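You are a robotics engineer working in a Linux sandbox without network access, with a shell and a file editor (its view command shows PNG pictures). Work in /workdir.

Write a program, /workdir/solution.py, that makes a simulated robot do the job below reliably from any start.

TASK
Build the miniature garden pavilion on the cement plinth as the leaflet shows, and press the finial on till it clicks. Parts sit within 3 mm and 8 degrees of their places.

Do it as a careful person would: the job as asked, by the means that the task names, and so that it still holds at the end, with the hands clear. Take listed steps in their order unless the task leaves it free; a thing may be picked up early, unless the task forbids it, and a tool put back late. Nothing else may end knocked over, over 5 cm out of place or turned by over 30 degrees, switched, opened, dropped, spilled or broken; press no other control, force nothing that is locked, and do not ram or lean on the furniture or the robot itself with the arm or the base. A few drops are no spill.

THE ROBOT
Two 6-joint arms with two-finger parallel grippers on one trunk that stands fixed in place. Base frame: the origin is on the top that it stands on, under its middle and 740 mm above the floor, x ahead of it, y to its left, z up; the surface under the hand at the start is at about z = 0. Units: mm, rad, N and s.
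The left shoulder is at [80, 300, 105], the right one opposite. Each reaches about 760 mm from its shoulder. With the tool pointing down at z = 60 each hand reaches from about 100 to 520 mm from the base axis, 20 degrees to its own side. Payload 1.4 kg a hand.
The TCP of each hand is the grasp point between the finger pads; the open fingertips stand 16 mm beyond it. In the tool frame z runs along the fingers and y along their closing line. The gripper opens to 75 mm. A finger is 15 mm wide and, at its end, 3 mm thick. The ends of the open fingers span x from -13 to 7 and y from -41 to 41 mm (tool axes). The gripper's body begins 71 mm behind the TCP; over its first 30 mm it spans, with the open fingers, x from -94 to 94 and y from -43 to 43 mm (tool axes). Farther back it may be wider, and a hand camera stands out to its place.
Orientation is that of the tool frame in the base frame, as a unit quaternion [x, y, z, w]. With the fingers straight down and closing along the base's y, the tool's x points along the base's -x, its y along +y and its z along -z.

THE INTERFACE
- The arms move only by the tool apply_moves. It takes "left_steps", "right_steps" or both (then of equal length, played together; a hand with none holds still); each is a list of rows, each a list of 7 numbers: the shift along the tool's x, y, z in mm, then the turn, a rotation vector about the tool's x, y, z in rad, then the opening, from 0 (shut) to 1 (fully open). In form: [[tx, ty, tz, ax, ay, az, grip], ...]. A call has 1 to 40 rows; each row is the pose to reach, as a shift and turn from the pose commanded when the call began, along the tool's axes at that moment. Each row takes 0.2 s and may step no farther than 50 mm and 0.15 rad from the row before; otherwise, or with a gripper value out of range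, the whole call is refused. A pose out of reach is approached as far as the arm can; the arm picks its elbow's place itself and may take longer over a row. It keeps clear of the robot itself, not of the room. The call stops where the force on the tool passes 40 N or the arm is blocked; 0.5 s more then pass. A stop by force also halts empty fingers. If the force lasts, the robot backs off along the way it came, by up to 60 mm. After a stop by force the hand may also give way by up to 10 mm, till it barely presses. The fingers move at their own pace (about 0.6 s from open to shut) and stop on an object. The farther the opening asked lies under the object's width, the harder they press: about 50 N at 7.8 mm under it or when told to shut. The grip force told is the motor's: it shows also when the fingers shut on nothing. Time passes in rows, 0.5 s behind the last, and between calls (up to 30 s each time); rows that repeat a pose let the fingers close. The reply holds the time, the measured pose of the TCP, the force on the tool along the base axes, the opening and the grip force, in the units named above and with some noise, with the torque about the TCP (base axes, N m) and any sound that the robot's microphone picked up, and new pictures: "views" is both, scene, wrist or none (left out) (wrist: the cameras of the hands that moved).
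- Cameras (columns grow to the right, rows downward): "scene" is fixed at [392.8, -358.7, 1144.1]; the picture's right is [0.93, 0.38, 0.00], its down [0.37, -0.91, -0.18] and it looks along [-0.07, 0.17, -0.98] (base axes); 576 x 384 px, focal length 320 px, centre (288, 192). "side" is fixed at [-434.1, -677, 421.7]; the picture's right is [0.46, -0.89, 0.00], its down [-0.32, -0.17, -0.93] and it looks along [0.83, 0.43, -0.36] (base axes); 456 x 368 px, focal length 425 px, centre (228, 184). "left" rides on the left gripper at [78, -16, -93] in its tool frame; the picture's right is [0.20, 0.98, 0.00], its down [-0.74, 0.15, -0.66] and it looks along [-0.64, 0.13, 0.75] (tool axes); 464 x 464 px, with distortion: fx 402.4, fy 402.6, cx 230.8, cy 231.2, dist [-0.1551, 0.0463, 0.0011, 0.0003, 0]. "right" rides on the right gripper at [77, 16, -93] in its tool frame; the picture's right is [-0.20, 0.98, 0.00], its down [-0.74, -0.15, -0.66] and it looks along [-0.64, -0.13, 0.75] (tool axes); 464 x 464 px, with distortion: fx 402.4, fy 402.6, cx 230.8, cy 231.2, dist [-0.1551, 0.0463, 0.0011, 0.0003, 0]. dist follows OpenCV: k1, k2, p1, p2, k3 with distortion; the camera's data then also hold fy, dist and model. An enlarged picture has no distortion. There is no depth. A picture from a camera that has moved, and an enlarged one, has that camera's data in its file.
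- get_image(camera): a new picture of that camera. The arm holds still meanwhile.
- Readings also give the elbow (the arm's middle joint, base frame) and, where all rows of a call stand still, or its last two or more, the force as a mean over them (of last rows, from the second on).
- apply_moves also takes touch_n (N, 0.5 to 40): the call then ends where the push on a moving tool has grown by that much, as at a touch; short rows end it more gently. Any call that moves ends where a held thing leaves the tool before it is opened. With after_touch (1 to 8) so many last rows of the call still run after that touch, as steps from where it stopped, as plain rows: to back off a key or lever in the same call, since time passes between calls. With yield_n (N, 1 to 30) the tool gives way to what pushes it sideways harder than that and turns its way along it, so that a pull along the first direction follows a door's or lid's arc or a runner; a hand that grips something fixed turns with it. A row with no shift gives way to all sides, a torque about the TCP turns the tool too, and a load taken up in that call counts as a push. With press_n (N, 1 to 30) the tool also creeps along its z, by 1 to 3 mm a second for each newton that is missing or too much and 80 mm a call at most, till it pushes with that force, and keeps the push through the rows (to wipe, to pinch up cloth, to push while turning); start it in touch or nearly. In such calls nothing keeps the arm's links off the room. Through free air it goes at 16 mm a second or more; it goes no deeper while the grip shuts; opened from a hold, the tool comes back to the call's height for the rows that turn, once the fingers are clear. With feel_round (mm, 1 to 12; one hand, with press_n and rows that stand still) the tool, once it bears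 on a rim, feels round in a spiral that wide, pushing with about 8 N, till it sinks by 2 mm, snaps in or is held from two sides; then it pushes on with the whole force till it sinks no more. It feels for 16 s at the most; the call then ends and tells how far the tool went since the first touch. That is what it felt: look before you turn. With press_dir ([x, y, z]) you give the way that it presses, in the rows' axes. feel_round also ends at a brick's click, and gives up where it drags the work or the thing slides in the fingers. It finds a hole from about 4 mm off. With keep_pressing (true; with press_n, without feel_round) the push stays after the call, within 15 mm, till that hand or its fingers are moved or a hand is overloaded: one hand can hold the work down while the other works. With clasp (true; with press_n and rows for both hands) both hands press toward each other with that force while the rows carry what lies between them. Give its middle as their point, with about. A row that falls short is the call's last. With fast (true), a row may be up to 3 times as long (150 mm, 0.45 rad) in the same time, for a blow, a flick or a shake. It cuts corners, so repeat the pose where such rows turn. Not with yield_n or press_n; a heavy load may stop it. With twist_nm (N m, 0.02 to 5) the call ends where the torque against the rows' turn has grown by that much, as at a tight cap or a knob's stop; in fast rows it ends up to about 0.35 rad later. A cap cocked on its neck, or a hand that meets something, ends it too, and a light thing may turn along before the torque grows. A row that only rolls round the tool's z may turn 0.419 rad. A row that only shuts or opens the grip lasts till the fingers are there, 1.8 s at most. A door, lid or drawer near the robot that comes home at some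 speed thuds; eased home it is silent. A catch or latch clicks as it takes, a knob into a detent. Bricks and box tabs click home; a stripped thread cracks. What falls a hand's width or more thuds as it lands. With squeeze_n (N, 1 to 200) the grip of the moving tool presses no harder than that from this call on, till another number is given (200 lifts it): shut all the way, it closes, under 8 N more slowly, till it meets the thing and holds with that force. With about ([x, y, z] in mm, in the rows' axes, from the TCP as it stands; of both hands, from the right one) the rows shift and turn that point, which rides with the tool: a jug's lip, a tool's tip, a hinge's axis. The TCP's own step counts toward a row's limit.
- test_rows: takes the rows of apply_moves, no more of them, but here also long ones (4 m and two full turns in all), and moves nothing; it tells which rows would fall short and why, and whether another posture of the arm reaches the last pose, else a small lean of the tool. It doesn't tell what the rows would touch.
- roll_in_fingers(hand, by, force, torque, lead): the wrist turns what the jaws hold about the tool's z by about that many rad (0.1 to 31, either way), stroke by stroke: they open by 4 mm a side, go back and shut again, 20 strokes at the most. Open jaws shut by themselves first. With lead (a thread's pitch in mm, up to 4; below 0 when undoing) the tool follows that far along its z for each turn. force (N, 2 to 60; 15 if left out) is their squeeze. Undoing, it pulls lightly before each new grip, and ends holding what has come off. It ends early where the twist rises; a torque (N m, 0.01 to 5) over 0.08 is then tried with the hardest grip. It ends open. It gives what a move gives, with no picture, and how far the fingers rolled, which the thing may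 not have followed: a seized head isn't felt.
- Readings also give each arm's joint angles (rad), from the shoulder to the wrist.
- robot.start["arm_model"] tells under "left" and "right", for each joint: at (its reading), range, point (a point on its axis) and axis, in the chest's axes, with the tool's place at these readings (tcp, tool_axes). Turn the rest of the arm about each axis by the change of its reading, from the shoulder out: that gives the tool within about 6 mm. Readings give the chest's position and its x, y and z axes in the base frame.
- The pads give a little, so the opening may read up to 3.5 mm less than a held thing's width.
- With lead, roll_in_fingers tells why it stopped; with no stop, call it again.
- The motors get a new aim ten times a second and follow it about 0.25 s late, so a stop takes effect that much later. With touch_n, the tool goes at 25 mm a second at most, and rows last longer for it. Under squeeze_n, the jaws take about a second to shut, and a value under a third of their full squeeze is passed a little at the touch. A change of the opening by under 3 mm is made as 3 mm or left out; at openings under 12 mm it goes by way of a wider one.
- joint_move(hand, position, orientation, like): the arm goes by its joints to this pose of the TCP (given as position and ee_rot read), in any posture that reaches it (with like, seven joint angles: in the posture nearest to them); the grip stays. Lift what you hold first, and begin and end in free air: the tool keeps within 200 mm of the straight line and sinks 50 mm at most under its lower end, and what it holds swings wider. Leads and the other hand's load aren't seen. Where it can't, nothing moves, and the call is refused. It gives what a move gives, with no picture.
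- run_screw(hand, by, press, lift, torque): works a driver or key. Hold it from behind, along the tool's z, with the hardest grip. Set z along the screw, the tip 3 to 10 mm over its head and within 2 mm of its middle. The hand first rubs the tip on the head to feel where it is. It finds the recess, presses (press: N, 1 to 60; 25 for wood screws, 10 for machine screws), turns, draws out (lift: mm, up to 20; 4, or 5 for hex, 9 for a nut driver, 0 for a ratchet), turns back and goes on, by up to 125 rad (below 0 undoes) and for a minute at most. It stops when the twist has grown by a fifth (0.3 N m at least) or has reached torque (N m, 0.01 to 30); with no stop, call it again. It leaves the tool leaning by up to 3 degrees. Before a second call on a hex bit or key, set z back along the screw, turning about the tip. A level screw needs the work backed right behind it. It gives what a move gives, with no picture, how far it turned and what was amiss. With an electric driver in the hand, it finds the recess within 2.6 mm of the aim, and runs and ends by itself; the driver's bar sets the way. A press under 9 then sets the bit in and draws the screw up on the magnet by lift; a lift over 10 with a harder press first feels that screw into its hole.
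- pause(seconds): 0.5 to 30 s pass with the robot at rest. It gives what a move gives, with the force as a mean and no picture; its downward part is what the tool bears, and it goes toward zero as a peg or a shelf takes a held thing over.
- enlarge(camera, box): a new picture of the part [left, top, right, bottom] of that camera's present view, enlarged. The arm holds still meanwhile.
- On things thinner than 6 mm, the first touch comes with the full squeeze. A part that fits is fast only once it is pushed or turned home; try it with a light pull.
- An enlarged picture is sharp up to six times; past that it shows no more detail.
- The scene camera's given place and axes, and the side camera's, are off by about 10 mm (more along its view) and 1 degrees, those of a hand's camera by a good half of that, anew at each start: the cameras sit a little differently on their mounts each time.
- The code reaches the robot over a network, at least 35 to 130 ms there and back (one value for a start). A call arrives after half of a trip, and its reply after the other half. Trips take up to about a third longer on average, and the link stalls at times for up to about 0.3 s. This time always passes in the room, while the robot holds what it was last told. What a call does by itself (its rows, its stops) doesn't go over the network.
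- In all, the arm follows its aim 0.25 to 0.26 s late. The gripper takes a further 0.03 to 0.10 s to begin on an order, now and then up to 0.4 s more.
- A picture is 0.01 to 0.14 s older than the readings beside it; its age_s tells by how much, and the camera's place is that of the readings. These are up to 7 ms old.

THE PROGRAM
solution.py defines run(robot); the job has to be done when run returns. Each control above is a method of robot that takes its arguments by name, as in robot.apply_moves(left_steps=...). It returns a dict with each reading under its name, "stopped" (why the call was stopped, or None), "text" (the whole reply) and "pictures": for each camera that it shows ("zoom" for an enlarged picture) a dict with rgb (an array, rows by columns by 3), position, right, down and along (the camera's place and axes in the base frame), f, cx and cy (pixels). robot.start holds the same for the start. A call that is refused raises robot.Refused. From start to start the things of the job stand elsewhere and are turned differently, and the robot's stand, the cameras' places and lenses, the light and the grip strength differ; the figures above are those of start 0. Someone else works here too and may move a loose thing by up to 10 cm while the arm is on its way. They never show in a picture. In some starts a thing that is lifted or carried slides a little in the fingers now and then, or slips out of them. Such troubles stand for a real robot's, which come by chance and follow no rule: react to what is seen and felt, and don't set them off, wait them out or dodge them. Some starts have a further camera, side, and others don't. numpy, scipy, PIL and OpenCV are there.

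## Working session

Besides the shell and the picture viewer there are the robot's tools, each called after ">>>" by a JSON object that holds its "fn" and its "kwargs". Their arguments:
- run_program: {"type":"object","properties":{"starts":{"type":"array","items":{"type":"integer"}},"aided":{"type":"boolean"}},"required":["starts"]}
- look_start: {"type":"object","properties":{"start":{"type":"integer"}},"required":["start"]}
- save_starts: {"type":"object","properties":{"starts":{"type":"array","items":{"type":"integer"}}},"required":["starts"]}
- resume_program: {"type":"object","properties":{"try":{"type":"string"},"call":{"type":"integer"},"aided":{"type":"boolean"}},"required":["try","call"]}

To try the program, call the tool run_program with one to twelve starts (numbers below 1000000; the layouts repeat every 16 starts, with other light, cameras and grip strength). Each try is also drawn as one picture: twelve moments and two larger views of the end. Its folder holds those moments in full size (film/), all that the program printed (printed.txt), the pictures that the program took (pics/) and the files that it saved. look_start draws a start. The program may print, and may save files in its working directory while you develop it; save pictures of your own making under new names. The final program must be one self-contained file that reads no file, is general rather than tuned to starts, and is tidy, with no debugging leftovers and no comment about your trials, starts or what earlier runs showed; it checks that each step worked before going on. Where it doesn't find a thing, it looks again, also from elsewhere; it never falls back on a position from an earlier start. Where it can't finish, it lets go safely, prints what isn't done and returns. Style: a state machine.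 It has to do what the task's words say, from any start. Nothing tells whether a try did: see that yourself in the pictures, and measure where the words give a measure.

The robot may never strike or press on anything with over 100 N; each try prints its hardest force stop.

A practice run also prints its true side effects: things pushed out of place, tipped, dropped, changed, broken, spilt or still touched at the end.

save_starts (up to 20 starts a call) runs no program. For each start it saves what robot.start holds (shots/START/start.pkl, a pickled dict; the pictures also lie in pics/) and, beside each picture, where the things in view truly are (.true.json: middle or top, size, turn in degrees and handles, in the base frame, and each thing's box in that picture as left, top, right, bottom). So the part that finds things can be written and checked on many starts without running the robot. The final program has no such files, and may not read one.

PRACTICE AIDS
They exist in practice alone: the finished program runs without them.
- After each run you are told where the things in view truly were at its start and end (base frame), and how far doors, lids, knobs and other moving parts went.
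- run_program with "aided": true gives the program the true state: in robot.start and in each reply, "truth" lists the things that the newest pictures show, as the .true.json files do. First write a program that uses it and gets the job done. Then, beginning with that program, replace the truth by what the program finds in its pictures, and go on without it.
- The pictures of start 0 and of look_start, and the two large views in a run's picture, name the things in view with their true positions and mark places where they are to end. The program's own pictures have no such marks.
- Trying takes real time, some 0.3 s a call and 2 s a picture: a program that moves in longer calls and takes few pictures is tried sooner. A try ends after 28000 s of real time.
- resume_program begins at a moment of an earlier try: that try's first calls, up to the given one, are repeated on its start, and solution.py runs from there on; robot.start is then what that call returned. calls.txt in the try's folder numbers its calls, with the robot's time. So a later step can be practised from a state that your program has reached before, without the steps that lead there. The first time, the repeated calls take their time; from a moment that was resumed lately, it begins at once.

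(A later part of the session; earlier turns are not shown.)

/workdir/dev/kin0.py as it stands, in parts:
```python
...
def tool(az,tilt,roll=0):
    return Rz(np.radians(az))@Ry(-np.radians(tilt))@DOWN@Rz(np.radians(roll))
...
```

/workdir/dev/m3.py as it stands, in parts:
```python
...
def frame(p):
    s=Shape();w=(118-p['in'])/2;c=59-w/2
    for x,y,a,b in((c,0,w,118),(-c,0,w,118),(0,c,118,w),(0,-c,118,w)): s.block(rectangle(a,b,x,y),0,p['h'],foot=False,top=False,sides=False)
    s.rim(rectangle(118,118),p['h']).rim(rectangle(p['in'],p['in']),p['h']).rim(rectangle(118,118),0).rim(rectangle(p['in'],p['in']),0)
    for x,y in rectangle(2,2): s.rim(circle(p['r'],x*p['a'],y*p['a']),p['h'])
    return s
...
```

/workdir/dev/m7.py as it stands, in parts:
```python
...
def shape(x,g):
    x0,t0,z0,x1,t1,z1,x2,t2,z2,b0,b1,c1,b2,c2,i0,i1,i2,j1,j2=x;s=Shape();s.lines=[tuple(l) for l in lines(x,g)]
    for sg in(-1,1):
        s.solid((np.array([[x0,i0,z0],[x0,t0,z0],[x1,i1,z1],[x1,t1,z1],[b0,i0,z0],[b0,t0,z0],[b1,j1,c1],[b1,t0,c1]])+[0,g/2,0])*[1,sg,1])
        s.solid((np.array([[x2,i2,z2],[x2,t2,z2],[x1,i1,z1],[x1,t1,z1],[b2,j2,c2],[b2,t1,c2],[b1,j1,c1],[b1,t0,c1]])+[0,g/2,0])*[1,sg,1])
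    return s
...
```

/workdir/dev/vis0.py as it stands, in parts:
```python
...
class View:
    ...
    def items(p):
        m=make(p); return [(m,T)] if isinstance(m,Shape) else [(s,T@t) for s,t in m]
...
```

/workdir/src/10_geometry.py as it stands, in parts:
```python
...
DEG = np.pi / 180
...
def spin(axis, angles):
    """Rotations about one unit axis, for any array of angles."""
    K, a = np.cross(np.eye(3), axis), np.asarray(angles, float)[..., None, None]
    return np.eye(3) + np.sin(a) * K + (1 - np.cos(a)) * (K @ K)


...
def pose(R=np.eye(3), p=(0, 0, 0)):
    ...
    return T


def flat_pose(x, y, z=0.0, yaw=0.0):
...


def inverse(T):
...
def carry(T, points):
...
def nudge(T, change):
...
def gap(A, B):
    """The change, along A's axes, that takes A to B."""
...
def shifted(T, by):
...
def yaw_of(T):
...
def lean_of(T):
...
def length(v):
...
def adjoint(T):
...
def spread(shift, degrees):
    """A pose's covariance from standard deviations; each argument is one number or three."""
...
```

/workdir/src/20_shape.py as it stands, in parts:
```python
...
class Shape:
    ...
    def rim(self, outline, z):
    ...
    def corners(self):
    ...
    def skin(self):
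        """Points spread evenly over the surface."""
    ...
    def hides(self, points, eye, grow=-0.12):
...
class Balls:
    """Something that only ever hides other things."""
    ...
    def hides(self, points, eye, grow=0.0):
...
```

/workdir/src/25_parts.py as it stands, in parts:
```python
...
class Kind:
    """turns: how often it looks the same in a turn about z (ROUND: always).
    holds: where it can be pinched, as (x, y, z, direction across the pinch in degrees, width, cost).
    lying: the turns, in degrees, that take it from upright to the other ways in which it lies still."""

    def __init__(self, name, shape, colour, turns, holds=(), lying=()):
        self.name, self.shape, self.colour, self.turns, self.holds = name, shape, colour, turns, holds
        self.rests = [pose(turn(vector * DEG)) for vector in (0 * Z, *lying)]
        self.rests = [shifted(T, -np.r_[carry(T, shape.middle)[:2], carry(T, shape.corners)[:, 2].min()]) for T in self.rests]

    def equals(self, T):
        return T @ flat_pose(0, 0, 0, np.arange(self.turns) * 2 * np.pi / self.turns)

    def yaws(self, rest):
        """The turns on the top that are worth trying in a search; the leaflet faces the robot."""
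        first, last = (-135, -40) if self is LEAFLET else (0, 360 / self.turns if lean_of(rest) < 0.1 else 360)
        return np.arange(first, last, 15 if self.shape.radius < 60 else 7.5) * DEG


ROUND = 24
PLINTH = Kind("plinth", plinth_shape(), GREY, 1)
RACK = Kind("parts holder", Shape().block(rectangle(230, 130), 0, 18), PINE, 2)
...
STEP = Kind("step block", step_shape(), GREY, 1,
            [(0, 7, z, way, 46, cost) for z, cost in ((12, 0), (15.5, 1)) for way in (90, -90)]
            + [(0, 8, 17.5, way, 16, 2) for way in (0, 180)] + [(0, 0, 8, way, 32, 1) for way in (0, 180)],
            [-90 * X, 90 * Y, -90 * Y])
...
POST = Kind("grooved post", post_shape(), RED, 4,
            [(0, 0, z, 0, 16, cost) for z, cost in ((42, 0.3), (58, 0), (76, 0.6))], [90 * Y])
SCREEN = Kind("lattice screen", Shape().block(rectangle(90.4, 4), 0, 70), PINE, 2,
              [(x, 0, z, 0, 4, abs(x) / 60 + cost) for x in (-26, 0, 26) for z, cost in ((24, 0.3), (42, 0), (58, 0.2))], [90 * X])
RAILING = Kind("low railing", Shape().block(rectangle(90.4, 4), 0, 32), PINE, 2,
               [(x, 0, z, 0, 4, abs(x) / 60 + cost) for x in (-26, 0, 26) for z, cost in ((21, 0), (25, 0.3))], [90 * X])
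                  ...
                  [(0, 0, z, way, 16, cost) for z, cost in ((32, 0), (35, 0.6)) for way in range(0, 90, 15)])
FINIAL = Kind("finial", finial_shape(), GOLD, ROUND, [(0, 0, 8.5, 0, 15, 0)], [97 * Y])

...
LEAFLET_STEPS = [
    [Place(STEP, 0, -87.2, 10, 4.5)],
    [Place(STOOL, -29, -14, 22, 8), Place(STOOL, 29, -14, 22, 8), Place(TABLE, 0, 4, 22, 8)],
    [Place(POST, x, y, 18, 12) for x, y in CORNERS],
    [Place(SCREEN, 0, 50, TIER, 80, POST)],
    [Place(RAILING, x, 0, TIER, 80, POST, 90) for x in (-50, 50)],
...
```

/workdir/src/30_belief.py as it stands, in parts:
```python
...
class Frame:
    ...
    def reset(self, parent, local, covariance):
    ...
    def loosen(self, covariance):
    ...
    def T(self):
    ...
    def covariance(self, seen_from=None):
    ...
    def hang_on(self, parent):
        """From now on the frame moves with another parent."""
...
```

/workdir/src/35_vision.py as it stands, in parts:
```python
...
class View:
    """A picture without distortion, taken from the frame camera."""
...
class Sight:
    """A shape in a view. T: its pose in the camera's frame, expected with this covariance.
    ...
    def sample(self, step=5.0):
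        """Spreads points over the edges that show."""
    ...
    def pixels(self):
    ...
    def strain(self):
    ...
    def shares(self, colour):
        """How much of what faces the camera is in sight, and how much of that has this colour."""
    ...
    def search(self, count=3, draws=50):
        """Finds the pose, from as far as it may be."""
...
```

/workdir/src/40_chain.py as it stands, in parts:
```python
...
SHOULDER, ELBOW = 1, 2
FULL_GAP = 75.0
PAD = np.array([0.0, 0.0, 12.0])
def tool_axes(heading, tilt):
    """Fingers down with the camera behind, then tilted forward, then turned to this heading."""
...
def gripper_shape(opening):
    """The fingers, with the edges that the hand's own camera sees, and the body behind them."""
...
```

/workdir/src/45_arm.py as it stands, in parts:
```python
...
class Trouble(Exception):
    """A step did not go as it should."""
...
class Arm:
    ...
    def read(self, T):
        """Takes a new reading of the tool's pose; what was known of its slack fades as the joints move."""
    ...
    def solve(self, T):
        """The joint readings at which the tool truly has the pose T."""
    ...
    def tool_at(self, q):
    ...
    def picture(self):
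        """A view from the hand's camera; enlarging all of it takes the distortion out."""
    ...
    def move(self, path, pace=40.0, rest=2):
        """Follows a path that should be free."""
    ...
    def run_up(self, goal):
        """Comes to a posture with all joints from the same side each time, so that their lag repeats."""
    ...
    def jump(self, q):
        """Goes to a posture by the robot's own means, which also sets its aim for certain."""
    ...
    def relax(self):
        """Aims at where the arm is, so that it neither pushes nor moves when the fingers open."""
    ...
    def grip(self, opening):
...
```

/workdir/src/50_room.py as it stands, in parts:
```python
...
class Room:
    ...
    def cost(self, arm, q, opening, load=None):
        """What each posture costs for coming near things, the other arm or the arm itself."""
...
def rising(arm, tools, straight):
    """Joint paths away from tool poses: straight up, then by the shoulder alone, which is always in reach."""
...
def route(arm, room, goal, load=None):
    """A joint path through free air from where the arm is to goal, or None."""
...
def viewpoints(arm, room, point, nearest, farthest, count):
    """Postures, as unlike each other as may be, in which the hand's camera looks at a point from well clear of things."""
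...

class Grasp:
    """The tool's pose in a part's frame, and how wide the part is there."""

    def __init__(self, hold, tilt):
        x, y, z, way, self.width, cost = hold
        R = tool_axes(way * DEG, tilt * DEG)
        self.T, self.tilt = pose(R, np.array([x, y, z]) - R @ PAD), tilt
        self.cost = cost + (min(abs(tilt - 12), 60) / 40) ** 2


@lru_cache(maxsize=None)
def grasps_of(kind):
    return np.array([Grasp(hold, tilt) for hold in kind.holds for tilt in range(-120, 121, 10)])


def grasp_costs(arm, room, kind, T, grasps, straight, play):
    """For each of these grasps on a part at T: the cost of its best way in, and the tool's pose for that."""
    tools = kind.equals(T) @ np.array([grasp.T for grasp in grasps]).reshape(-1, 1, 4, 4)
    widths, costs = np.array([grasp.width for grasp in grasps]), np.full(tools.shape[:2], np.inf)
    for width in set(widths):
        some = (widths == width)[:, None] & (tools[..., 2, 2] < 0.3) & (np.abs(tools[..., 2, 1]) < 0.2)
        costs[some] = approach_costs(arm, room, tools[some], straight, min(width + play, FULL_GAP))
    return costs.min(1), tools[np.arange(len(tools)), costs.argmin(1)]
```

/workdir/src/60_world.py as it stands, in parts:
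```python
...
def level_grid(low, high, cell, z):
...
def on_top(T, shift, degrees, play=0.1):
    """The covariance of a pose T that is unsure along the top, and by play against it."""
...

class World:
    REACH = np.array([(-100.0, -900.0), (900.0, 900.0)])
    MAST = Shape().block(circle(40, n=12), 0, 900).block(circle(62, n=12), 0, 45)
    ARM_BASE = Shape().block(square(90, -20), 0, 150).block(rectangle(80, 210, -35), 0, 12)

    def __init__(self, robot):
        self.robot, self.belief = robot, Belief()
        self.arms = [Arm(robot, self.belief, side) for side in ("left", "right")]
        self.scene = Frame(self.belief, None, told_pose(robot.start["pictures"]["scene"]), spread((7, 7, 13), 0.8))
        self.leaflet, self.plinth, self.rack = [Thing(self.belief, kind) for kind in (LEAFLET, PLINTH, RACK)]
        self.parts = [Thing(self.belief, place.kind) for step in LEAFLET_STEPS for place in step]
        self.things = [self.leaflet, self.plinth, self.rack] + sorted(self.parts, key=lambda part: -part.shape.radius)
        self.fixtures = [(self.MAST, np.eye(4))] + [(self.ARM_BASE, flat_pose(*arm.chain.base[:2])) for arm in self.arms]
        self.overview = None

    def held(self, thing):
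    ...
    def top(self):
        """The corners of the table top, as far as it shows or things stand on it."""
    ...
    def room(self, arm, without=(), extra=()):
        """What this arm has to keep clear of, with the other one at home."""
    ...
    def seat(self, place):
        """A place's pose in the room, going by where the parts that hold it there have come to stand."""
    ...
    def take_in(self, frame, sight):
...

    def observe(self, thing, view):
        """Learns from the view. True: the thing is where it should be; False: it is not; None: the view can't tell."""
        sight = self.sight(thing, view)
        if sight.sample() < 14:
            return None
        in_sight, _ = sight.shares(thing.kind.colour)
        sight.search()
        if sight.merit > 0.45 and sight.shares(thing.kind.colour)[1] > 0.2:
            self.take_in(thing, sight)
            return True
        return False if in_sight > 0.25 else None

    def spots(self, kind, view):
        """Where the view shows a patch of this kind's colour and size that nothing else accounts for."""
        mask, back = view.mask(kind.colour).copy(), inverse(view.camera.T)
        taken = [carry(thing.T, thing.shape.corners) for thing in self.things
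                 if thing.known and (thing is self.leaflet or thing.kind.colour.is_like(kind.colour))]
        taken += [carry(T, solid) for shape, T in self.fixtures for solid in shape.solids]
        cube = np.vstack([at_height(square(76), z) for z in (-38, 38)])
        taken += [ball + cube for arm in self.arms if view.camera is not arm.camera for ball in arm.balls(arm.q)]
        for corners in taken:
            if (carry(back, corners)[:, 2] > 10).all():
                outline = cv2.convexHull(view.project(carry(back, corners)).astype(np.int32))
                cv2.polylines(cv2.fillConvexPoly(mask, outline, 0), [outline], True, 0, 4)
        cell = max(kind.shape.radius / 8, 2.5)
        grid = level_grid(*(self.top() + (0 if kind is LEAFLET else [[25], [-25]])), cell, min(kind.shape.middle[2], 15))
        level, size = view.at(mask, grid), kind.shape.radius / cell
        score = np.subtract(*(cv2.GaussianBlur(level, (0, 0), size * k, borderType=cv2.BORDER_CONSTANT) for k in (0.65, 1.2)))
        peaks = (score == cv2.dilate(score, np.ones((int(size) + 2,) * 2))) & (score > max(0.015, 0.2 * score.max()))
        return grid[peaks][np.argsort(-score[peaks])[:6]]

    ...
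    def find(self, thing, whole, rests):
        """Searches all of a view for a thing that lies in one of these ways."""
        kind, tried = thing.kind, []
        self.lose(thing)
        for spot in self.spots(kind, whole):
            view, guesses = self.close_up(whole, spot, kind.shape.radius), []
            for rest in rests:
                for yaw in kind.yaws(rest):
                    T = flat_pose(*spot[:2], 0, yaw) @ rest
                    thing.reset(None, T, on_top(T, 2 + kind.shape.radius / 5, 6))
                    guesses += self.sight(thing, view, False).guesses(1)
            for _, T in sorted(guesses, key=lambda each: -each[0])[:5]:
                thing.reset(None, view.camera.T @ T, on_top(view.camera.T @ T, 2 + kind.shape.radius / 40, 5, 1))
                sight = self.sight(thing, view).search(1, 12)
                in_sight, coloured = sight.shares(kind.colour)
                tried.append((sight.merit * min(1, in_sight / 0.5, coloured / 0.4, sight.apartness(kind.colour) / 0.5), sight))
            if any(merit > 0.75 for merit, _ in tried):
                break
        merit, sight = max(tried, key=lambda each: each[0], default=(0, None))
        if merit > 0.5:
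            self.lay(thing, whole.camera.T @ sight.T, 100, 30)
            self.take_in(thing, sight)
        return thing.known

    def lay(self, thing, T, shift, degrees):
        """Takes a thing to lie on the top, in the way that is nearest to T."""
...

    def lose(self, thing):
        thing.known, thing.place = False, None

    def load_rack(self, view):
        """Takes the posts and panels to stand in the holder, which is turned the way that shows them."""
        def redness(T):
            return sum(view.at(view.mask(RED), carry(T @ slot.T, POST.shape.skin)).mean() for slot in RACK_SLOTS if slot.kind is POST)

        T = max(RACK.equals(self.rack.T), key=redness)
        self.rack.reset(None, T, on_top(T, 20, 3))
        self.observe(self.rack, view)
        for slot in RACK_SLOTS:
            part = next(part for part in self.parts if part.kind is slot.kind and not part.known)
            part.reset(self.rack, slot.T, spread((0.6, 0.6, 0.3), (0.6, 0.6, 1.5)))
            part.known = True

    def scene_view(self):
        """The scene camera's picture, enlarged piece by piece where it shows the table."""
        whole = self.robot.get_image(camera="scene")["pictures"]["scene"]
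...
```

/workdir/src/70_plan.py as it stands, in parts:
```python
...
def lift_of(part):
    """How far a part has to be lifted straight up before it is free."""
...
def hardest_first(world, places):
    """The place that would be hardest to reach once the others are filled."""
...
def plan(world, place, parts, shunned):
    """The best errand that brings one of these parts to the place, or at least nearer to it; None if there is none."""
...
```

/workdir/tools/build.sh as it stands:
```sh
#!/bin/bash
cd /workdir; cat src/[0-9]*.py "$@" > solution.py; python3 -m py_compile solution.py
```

```bash
cd /workdir && python3 - <<'E'
p='src/25_parts.py';s=open(p).read()
s=s.replace("[(0, 0, 8.5, 0, 15, 0)], [97 * Y])","[(0, 0, 8.5, 0, 15, 0), (0, 0, 7.5, 90, 27, 2, 1), (0, 0, 7.5, -90, 27, 2, 1)], [97 * Y])")
s=s.replace("""    holds: where it can be pinched, as (x, y, z, direction across the pinch in degrees, width, cost).
""","""    holds: where it can be pinched, as the first arguments of Grasp.
""")
open(p,'w').write(s)
p='src/50_room.py';s=open(p).read()
a=s.index('class Grasp:');b=s.index('def grasp_costs')
s=s[:a]+'''class Grasp:
    """A pinch at (x, y, z) across a width, with the hand's heading and tilt in degrees, on a part that
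    stands upright or lies in one of its other ways. T: the tool's pose in the part's frame."""

    def __init__(self, kind, tilt, x, y, z, heading, width, cost, lying=0):
        R = tool_axes(heading * DEG, tilt * DEG)
        self.T = (inverse(kind.rests[lying]) if lying else np.eye(4)) @ pose(R, np.array([x, y, z]) - R @ PAD)
        self.tilt, self.width, self.cost = tilt, width, cost + (min(abs(tilt - 12), 60) / 40) ** 2 + 3 * (tilt < -40)


@lru_cache(maxsize=None)
def grasps_of(kind):
    return np.array([Grasp(kind, tilt, *hold) for hold in kind.holds for tilt in range(-120, 121, 10)])


'''+s[b:]
open(p,'w').write(s)

p='src/60_world.py';s=open(p).read()
a=s.index('    def observe(self');b=s.index('    def spots(self')
s=s[:a]+'''    def play_of(self, thing):
        """How far a thing may have been disturbed since it was last seen."""
        if self.held(thing):
            return about_pads(thing.local, spread((4, 0.4, 4), (1.5, 7, 1.5)))
        return on_top(thing.T, 8, 5) if thing.parent is None else spread((1, 1, 2.5), 2.5)

    def observe(self, thing, view):
        """Learns from the view. True: the thing is there; False: it is not; None: the view can't tell."""
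        sight = self.sight(thing, view)
        if sight.sample() < 14:
            return None
        in_sight, play = sight.shares(thing.kind.colour)[0], self.play_of(thing)
        if sight.search().merit < 0.8:
            wide = Sight(view, thing.shape, sight.expected, sight.covariance + play, sight.beside, sight.before).search()
            if wide.merit > max(sight.merit + 0.1, 0.55) and wide.shares(thing.kind.colour)[1] > 0.2:
                thing.loosen(play)
                sight = wide
        if sight.merit > 0.45 and sight.shares(thing.kind.colour)[1] > 0.2:
            self.take_in(thing, sight)
            return True
        return False if in_sight > 0.25 else None

    def observe_fingers(self, arm, view):
        """Learns how the camera sits on the hand."""
        sight = Sight(view, gripper_shape(round(arm.gap, 1)), inverse(arm.camera.local), arm.tool.covariance(arm.camera))
        if sight.search().merit > 0.5:
            self.take_in(arm.tool, sight)

'''+s[b:]
s=s.replace('''class World:''','''def about_pads(T, covariance):
    """A covariance given at the finger pads along the tool's axes, for a thing with the pose T in the tool."""
    A = adjoint(inverse(T) @ pose(p=PAD))
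    return A @ covariance @ A.T


class World:''')
open(p,'w').write(s)
E
cat > src/80_job.py <<'E'


# ----------------------------------------------------------------------------
# The job, as a state machine: each state is a method that returns the next one.
# ----------------------------------------------------------------------------

class Lost(Trouble):
    """A thing is not where it was believed to be."""


class Job:
    MOST_TROUBLES = 25
    HOVER, PLUNGE = 3.0, 5.0
    PECKS = [(0, 0), (0, 0), (1.5, 0), (-1.5, 0), (0, 1.5), (0, -1.5), (2.8, 0), (-2.8, 0), (1.8, 2), (-1.8, -2), (-1.8, 2), (1.8, -2)]

    def __init__(self, robot):
        self.robot, self.world = robot, World(robot)
        self.place = self.errand = None
        self.calibrated, self.shunned, self.troubles, self.clicked = [], [], 0, False

    def run(self):
        state = self.fold_arms
        while state:
            try:
                state = state()
            except (Trouble, self.robot.Refused) as trouble:
                self.troubles += 1
                print(f"{state.__name__}: {trouble}")
                state = None if state == self.finish else self.recover if self.troubles < self.MOST_TROUBLES else self.finish

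    # -- moves and looks that the states share --------------------------------

    def go(self, arm, goal):
        """Takes an arm, with what it holds, through free air to a posture."""
        load = None if arm.held is None else carry(arm.held.local, np.vstack([arm.held.shape.corners[::3], arm.held.shape.skin[::4]]))
        path = route(arm, self.world.room(arm), goal, load)
        if path is None:
            raise Trouble(f"there is no free way for the {arm.side} arm")
        arm.move(path)

    def send_home(self, arm):
        if np.abs(arm.q - arm.HOME).max() > 4 * DEG:
            self.go(arm, arm.HOME)

    def make_way_for(self, arm):
        for other in self.world.arms:
            if other is not arm:
                self.send_home(other)

    def rise(self, arm, straight):
        path = rising(arm, arm.tool.T, straight)
        path = path[np.isfinite(path).all(1)]
        arm.move(path if len(path) else [arm.q - np.eye(6)[SHOULDER] * 8 * DEG], 9, 0)

    def look(self, arm, *things):
        """Takes a picture and checks these things in it, with what they stand in. Returns what it says of the last."""
        view, world = arm.picture(), self.world
        for thing in things:
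            if thing.parent in (world.rack, world.plinth) and thing.parent not in things:
                world.observe(thing.parent, view)
            verdict = world.observe(thing, view)
        self.view = view
        return verdict

    def open_places(self):
        filled = [part.place for part in self.world.parts]
        return next((left for step in LEAFLET_STEPS if (left := [place for place in step if place not in filled])), [])

    # -- finding things ---------------------------------------------------------

    def fold_arms(self):
        for arm in self.world.arms:
            arm.move([arm.q - np.eye(6)[SHOULDER] * 50 * DEG, arm.HOME])
            arm.jump(arm.HOME)
        self.world.overview = View(self.robot.get_image(camera="scene")["pictures"]["scene"], self.world.scene)
        return self.survey

    def survey(self):
        """Looks over the table with the scene camera, with the arms out of its way in one posture after another."""
        world = self.world
        grid = level_grid(*(world.top() + [[100, 30], [-50, -30]]), 25, 20).reshape(-1, 3)
        unseen = np.ones(len(grid))
        for arm in world.arms:
            self.send_home(arm)
        for _ in range(3):
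            hidden = np.zeros(len(grid), bool)
            for arm in world.arms:
                hidden |= self.stand_aside(arm, grid, unseen)
            unseen *= np.where(hidden, 1, 0.05)
            world.overview = world.scene_view()
            for thing in world.things:
                if thing.known and thing.parent is None and world.observe(thing, world.overview) is False:
                    world.lose(thing)
            if world.find_missing(world.overview):
                return self.choose
        return self.sweep

    def stand_aside(self, arm, grid, weights):
        """Moves an arm to where it hides least of the weighted grid from the scene camera; returns what it hides."""
        postures = arm.HOME + np.random.default_rng(0).uniform([-50, -15, -50, -20, 0, 0], [50, 50, 25, 110, 0, 0], (300, 6)) * DEG
        balls = arm.balls(postures)
        fit = (balls[:, 7:, 2] > 250).all(1) & (balls[:, 15:, 2] > 370).all(1) & (balls[..., 1] * -arm.camera_side > 130).all(1)
        fit &= np.isfinite(arm.chain.strain(postures)) & (self.world.room(arm).cost(arm, postures, FULL_GAP) == 0)
        options = [(Balls(each, 65).hides(grid, self.world.scene.T[:3, 3]), q) for each, q in zip(balls[fit], postures[fit])]
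        hidden, q = min(options, key=lambda option: option[0] @ weights)
        self.go(arm, q)
        return hidden

    def sweep(self):
        """Looks over the table with the hands' cameras for what the scene camera did not show."""
        world = self.world
        for point in level_grid(*(world.top() + [[200, 130], [0, 0]]), 210, 0).reshape(-1, 3):
            arm = min(world.arms, key=lambda arm: length(point - arm.chain.base))
            self.make_way_for(arm)
            for q in viewpoints(arm, world.room(arm), point, 380, 450, 1):
                self.go(arm, q)
                if world.find_missing(arm.picture()):
                    return self.choose
        if not (world.plinth.known and all(part.known for part in world.parts if part.kind is self.open_places()[0].kind)):
            raise Lost("not found: " + ", ".join(thing.kind.name for thing in world.things if not thing.known))
        return self.choose

    def calibrate(self):
        """Learns how the errand's arm stands off its readings, by looking at large things from several sides."""
        arm, world = self.errand.arm, self.world
        self.make_way_for(arm)
        marks = sorted((thing for thing in world.things[1:5] if thing.known), key=lambda thing: length(thing.middle - arm.chain.base))
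        for mark, count, opening in (marks[0], 4, FULL_GAP), (marks[1], 3, 40):
            arm.grip(opening)
            for q in viewpoints(arm, world.room(arm), mark.middle, 250, 350, count):
                self.go(arm, q)
                view = arm.picture()
                world.observe_fingers(arm, view)
                for thing in [mark] + [other for other in marks if other is not mark]:
                    world.observe(thing, view)
        if np.sqrt(np.trace(arm.tool.covariance(marks[0])[:3, :3])) > 4:
            world.lose(marks[0])
            raise Lost(f"the {arm.side} camera does not find the {marks[0].kind.name}")
        self.calibrated.append(arm)
        return self.choose

    # -- building -----------------------------------------------------------------

    def choose(self):
        world, places = self.world, self.open_places()
        if not places:
            return self.finish if self.clicked else self.press
        if self.place not in places:
            self.place, self.shunned = hardest_first(world, places), []
        parts = [part for part in world.parts if part.kind is self.place.kind and part.known and not part.place]
        if not parts or not world.plinth.known:
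            return self.survey
        self.errand = plan(world, self.place, parts, self.shunned)
        if self.errand is None:
            print(f"Neither hand can bring the {self.place.kind.name} to its place.")
            return self.finish
        return self.pick if self.errand.arm in self.calibrated else self.calibrate

    def pick(self):
        errand, world = self.errand, self.world
        arm, part = errand.arm, errand.part
        self.make_way_for(arm)
        arm.grip(min(errand.grasp.width + PICK_PLAY, FULL_GAP))
        planned = part.T
        self.go(arm, rising(arm, planned @ errand.pick, lift_of(part))[-1])
        seen = self.look(arm, part)
        if part.parent is None and (not seen or part.kind in (STEP, FINIAL)):
            seen = world.find(part, self.view, [min(part.kind.rests, key=lambda rest: abs(lean_of(rest) - lean_of(planned)))])
        if not seen:
            world.lose(part.parent or part)
            raise Lost(f"the {part.kind.name} is not where it was")
        errand.pick = inverse(part.T) @ nearest_equal(part.kind, part.T, planned) @ errand.pick
        moved = gap(planned @ errand.grasp.T, nearest_equal(part.kind, part.T, planned) @ errand.grasp.T)
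        if length(moved[:3]) > 12 or length(moved[3:]) > 12 * DEG:
            return self.choose
        self.take_hold(arm, part, errand.pick, errand.grasp)
        return self.put if errand.place else self.set_down

    def reach_around(self, arm, part, pick):
        """Brings the open fingers down to where they pinch the part."""
        path = rising(arm, part.T @ pick, lift_of(part))
        arm.move(path[:-4:-1], 10)
        self.look(arm, part)
        arm.move(rising(arm, shifted(part.T @ pick, Z), lift_of(part))[-4::-1], 7, 4)
        for attempt in range(7):
            if attempt < 2:
                self.look(arm, part)
            off = gap(part.T @ pick @ pose(p=PAD), arm.tool.T @ pose(p=PAD))
            if (np.abs(off) < np.r_[1.2, 1.4, 1.2, np.ones(3) * DEG] * (1 + attempt / 6)).all():
                return
            arm.run_up(arm.solve(part.T @ pick))
        raise Trouble(f"the fingers do not come to the {part.kind.name}")

    def take_hold(self, arm, part, pick, grasp):
        self.reach_around(arm, part, pick)
        lift = lift_of(part)
        arm.relax()
        off = gap(part.T @ pick @ pose(p=PAD), arm.tool.T @ pose(p=PAD))
        arm.grip(0)
        if not grasp.width - 3.5 < arm.gap < grasp.width + 2:
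            raise Trouble(f"the fingers shut to {arm.gap:.1f} mm on the {part.kind.name}")
        if part.parent is not None:
            part.parent.loosen(on_top(part.parent.T, 1.5, 1, 0.01))
        local = inverse(nudge(grasp.T @ pose(p=PAD), off * [1, 0, 1, 0, 1, 0]) @ pose(p=-PAD))
        part.reset(arm.tool, local, about_pads(local, spread((0.7, 0.25, 0.6), (0.5, 1.0, 0.5))))
        arm.held, part.place = part, None
        self.rise(arm, lift)
        self.check_hold(arm)

    def check_hold(self, arm, *others):
        """Makes sure that the hand still holds its part, and sees how it sits in the fingers."""
        part = arm.held
        if self.look(arm, *others, part) is False or arm.gap < min(self.errand.grasp.width - 3.5, self.errand.grasp.width / 2):
            arm.held = None
            self.world.lose(part)
            raise Lost(f"the {part.kind.name} is no longer in the fingers")

    def let_go(self, arm, straight):
        arm.relax()
        arm.held.hang_on(None)
        arm.held = None
        arm.grip(min(self.errand.grasp.width + PUT_PLAY, FULL_GAP))
        self.rise(arm, straight)

    def set_down(self):
        """Sets the part on the table top, to be taken anew."""
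        arm, part = self.errand.arm, self.errand.part
        target = self.errand.put @ inverse(self.errand.grasp.T)
        self.go(arm, rising(arm, target @ inverse(part.local), 4)[-1])
        self.check_hold(arm)
        path = rising(arm, target @ inverse(part.local), 4)
        arm.move(np.vstack([path[::-1], arm.solve(shifted(target, -2.5 * Z) @ inverse(part.local))]), 6, 4)
        self.let_go(arm, 4)
        self.world.lay(part, part.T, 3, 6)
        self.look(arm, part)
        return self.choose

    def put(self):
        errand, world = self.errand, self.world
        arm, part, place = errand.arm, errand.part, errand.place
        planned = errand.put @ inverse(errand.grasp.T)
        guides = [world.plinth] + [other for other in world.parts if other.place and other.kind is place.on]

        def above(height):
            return shifted(nearest_equal(part.kind, world.seat(place), planned), Z * height)

        def way_in():
            return rising(arm, above(place.depth) @ inverse(part.local), 5)

        self.go(arm, way_in()[-1])
        self.check_hold(arm, *guides)
        arm.move(way_in()[:-4:-1], 10)
        for peck in self.PECKS:
            offset = spin(Z, np.arctan2(*arm.camera.T[1::-1, 2])) @ np.r_[peck, 0]
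            if self.peck(arm, guides, lambda: shifted(above(place.depth), offset)):
                break
        else:
            raise Trouble(f"the {part.kind.name} does not go into its place")
        self.sink(arm, above(errand.drop))
        self.let_go(arm, place.depth + 5 - errand.drop)
        part.reset(world.plinth, inverse(world.plinth.T) @ above(0), spread((0.7, 0.7, 1), 1.2))
        world.plinth.loosen(on_top(world.plinth.T, 0.7, 0.4, 0.01))
        return self.check

    def peck(self, arm, guides, rim):
        """Hovers with the held part right over the pose rim(), then dips by the shoulder alone. Did it go in?"""
        part, shoulder = arm.held, np.eye(6)[SHOULDER]
        foot = part.shape.corners[part.shape.corners[:, 2] < 3]
        lever = length((part.T[:3, 3] - arm.chain.base)[:2]) - 20

        def height():
            return part.T[2, 3] - rim()[2, 3]

        for attempt in range(12):
            if attempt < 2:
                self.check_hold(arm, *guides)
            arm.run_up(arm.solve(rim() @ inverse(part.local)) - shoulder * self.HOVER / lever)
            landing = arm.tool_at(arm.q + shoulder * height() / lever) @ part.local
            miss = np.linalg.norm((carry(landing, foot) - carry(rim(), foot))[:, :2], axis=1).max()
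            if attempt > 0 and miss < 0.55 + 0.06 * attempt:
                break
        dip = shoulder * (height() + self.PLUNGE) / lever
        for share in 1, 0.6:
            arm.play(np.linspace(arm.aim, arm.aim + share * dip, 7)[1:])
            if height() < -2.5:
                return True
        arm.move([arm.q - shoulder * (2 * self.HOVER - height()) / lever], 4)
        return False

    def sink(self, arm, target):
        """Lowers the held part, which its seat now guides, to the target's height."""
        part = arm.held
        for beyond in 3, 7:
            drop = part.T[2, 3] - target[2, 3]
            column = shifted(target, Z * np.linspace(drop, -beyond, int(abs(drop) / 8) + 3)[1:, None])
            arm.move(arm.solve(column @ inverse(part.local)), 3, 3)
            if part.T[2, 3] - target[2, 3] < 1.2:
                return

    def check(self):
        """Sees whether the part that was just let go sits in its place."""
        world, arm, part, place = self.world, self.errand.arm, self.errand.part, self.errand.place
        seen = self.look(arm, part)
        for q in [] if seen else viewpoints(arm, world.room(arm), part.middle, 190, 280, 3):
            if not seen:
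                self.go(arm, q)
                seen = self.look(arm, part)
        if not seen:
            world.lose(part)
            raise Lost(f"the {part.kind.name} is not to be seen in its place")
        off = gap(nearest_equal(part.kind, place.T, part.local), part.local)
        if length(off[:3]) > 2.5 + 6 * (part.kind is FINIAL) or length(off[3:5]) > 4 * DEG:
            raise Trouble(f"the {part.kind.name} sits {length(off[:3]):.1f} mm off its place")
        part.reset(world.plinth, nearest_equal(part.kind, part.local, place.T), part.covariance(world.plinth))
        part.place = place
        print(f"The {part.kind.name} is in its place.")
        return self.choose

    def press(self):
        return self.finish

    # -- when things go wrong, and the end -------------------------------------------

    def recover(self):
        return self.finish

    def finish(self):
        for arm in self.world.arms:
            self.send_home(arm)


def run(robot):
    Job(robot).run()
E
python3 - <<'E'
p='/workdir/src/25_parts.py';s=open(p).read()
s=s.replace('''ROUND = 24
''','''def nearest_equal(kind, T, near):
    """Of the poses in which a thing at T looks the same, the one that is turned least against near."""
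    angle = yaw_of(inverse(T) @ near)
    step = 2 * np.pi / kind.turns
    return T @ flat_pose(0, 0, 0, angle if kind.turns == ROUND else round(angle / step) * step)


ROUND = 24
''')
open(p,'w').write(s)
p='/workdir/src/60_world.py';s=open(p).read()
s=s.replace('''    def lose(self, thing):
        thing.known, thing.place = False, None
''','''    def lose(self, thing):
        thing.known, thing.place = False, None

    def find_missing(self, view):
        """Searches a view for all that is missing; returns whether everything is known then."""
        for thing in self.things:
            if not thing.known and (self.loaded or thing.kind not in (POST, SCREEN, RAILING)):
                rests = thing.kind.rests[::-1] if thing.kind is FINIAL else thing.kind.rests
                if (self.find(thing, view, rests[:1]) or self.loaded and self.find(thing, view, rests[1:])) and thing is self.rack and not self.loaded:
                    self.load_rack(view)
        return all(thing.known for thing in self.things)
''').replace("self.overview = None\n","self.overview, self.loaded = None, False\n").replace('''            part.known = True

    def scene_view''','''            part.known = True
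        self.loaded = True

    def scene_view''').replace("for spot in self.spots(kind, whole):","for spot in self.spots(kind, whole) if rests else ():")
open(p,'w').write(s)
E
cat > dev/spy.py <<'E'


# ---- development only: logs, overlays ----
import pickle,time,traceback
_LOG=open('dev.txt','w');_N=[0];_T0=time.time();_SEEN=[]
def _say(*a): print(f'{time.time()-_T0:5.0f}',*a,file=_LOG,flush=True)
def _r(v,n=1): return np.round(np.asarray(v,float),n).tolist()
def _g(d): return _r(np.r_[d[:3],d[3:]/DEG])
def _wrap(cls,name,after=None,before=None):
    f=getattr(cls,name)
    def g(s,*a,**k):
        c=before(s,*a,**k) if before else None
        r=f(s,*a,**k)
        if after: after(s,r,c,*a,**k)
        return r
    g.__name__=name;setattr(cls,name,g)
def _flush():
    if not _SEEN: return
    v=_SEEN[0][0].view;k=1.5 if v.size[0]<500 else 1;im=cv2.resize(v.rgb[:,:,::-1].copy(),None,fx=k,fy=k,interpolation=cv2.INTER_CUBIC)
    for s,col in _SEEN:
        s=Sight(s.view,s.shape,s.T,s.covariance,s.beside,s.before)
        if s.sample(3/k):
            for p in (s.pixels()+.5)*k-.5: im[int(np.clip(round(p[1]),0,im.shape[0]-1)),int(np.clip(round(p[0]),0,im.shape[1]-1))]=col
    cv2.imwrite(f'v{v.n:03d}.jpg',im,[1,88]);_SEEN.clear()
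def _mark(s,col):
    if _SEEN and _SEEN[0][0].view is not s.view: _flush()
    _SEEN.append((s,col))
def _vinit(s,r,c,*a): _N[0]+=1;s.n=_N[0]
_wrap(View,'__init__',_vinit)
_LAST=[None]
def _srch(s,r,c,*a): _LAST[0]=s
_wrap(Sight,'search',_srch)
def _took(w,r,c,f,s):
    _mark(s,(0,255,0));_say(f'    v{s.view.n}',getattr(getattr(f,'kind',0),'name','fingers'),f'm{s.merit:.2f} n{len(s.points)} s{s.strain:.0f}',_g(gap(s.expected,s.T)))
_wrap(World,'take_in',_took)
def _obs(w,r,c,t,v):
    if r is not True and _LAST[0] is not c: s=_LAST[0];_mark(s,(255,0,255));_say(f'    v{v.n}',t.kind.name,r,f'm{s.merit:.2f} n{len(s.points)}',_r(s.shares(t.kind.colour),2))
_wrap(World,'observe',_obs,lambda w,t,v:_LAST[0])
_wrap(World,'find',lambda w,r,c,t,v,rests:_say('   find',t.kind.name,r,_r(t.middle) if r else '',round(yaw_of(t.T)/DEG) if r else ''))
for _n in 'fold_arms survey sweep calibrate choose pick put set_down check press recover finish take_hold sink let_go pull_plinth'.split():
    if hasattr(Job,_n): _wrap(Job,_n,None,(lambda n:lambda s,*a:_say(f'[{n}] t={max(x.reply["t"] for x in s.world.arms):.0f} call={_C[0]}'))(_n))
def _chosen(s,r,c):
    e=s.errand
    if e and r.__name__=='pick': _say('  errand',e.part.kind.name,e.arm.side,'tilt',e.grasp.tilt,'hold',_r(carry(e.grasp.T,PAD)),'cost',round(e.cost,1),'drop',e.drop,'place',_r(e.place.T[:3,3]) if e.place else None)
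_wrap(Job,'choose',_chosen)
_wrap(Job,'calibrate',lambda s,r,c:_say('  offsets',_r(s.errand.arm.joints.offsets/DEG,2),'mount',_g(gap(s.errand.arm.told_mount,s.errand.arm.camera.local))))
def _pecked(s,r,c,arm,guides,rim): _say('  peck',r,'runups',_U[0]-c,_g(gap(rim(),arm.held.T)),'F',arm.reply[arm.side+'_contact_force'])
_U=[0];_C=[0]
_wrap(Job,'peck',_pecked,lambda s,*a:_U[0])
def _ru(a,r,c,goal): _U[0]+=1;_say('     runup',_r((a.q-goal)/DEG,2),_r(a.tool.T[:3,3]-a.tool_at(goal)[:3,3]))
_wrap(Arm,'run_up',_ru)
_wrap(Job,'sink',lambda s,r,c,arm,T:_say('  sunk',_g(gap(T,arm.held.T)),'F',arm.reply[arm.side+'_contact_force']))
_wrap(Job,'reach_around',lambda s,r,c,arm,part,pick:_say('  around',_g(gap(part.T@pick@pose(p=PAD),arm.tool.T@pose(p=PAD)))))
_wrap(Job,'check',lambda s,r,c:_say('  checked',_g(gap(s.errand.place.T,s.errand.part.local)),'at',_r(s.errand.part.middle)))
_wrap(Arm,'grip',lambda a,r,c,o:_say('  grip',o,a.gap))
class _Robot:
    def __init__(s,r): s.r=r;s.start=r.start;s.Refused=r.Refused
    def __getattr__(s,n):
        f=getattr(s.r,n)
        def g(**k):
            r=f(**k);_C[0]+=1
            extra={a:b for a,b in r.items() if a not in s.start and a!='truth' and not a.endswith(('mean force',)) and 'joints allow' not in a}
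            if r.get('stopped') or extra: _say('  !!',n,r.get('stopped'),extra)
            return r
        return g
def run(robot):
    job=Job(_Robot(robot))
    try: job.run()
    except Exception: _say(traceback.format_exc());raise
    finally: _flush();_say('END',_C[0],'calls',job.troubles,'troubles')
E
tools/build.sh dev/spy.py && echo ok
```

```text
ok
```

>>> {"fn": "run_program", "kwargs": {"starts": [13]}}

```text
start 13: the program ran to its end; ended at 17 s after 5 calls; force stops 0; side effects: none; picture: runs/015_start13/film.png
truly, at the start (base frame, mm): cement plinth middle [353.0, -99.0, 15.0], turned -101.0 degrees; step block middle [202.0, -372.0, 10.0], turned 133.0 degrees; miniature table middle [200.0, -219.0, 19.0], turned 52.0 degrees; drum stool middle [537.0, -457.0, 13.0], turned -172.0 degrees; grooved post middle [174.0, 230.0, 56.0], turned -76.0 degrees; grooved post middle [188.0, 171.0, 56.0], turned -76.0 degrees; grooved post middle [202.0, 113.0, 56.0], turned -76.0 degrees; grooved post middle [216.0, 55.0, 56.0], turned -76.0 degrees; low railing middle [231.0, 207.0, 22.0], turned -76.0 degrees; low railing middle [257.0, 101.0, 22.0], turned -76.0 degrees; lattice screen middle [284.0, 164.0, 41.0], turned -76.0 degrees; beam frame middle [443.0, 134.0, 6.0], turned -59.0 degrees; large roof middle [414.0, -315.0, 32.0], turned -88.0 degrees; small roof middle [295.0, -464.0, 25.0], turned -80.0 degrees; finial middle [541.0, -253.0, 7.0], turned -136.0 degrees; parts holder middle [239.0, 153.0, 9.0], turned -76.0 degrees
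truly, at the end (base frame, mm): cement plinth middle [353.0, -99.0, 15.0], turned -101.0 degrees; step block middle [202.0, -372.0, 10.0], turned 133.0 degrees; miniature table middle [200.0, -219.0, 19.0], turned 52.0 degrees; drum stool middle [537.0, -457.0, 13.0], turned -172.0 degrees; grooved post middle [174.0, 230.0, 56.0], turned -76.0 degrees; grooved post middle [188.0, 171.0, 56.0], turned -76.0 degrees; grooved post middle [202.0, 113.0, 56.0], turned -76.0 degrees; grooved post middle [216.0, 55.0, 56.0], turned -76.0 degrees; low railing middle [231.0, 207.0, 22.0], turned -76.0 degrees; low railing middle [257.0, 101.0, 22.0], turned -76.0 degrees; lattice screen middle [284.0, 164.0, 41.0], turned -76.0 degrees; beam frame middle [443.0, 134.0, 6.0], turned -59.0 degrees; large roof middle [414.0, -315.0, 32.0], turned -88.0 degrees; small roof middle [295.0, -464.0, 25.0], turned -80.0 degrees
survey: there is no free way for the left arm
```

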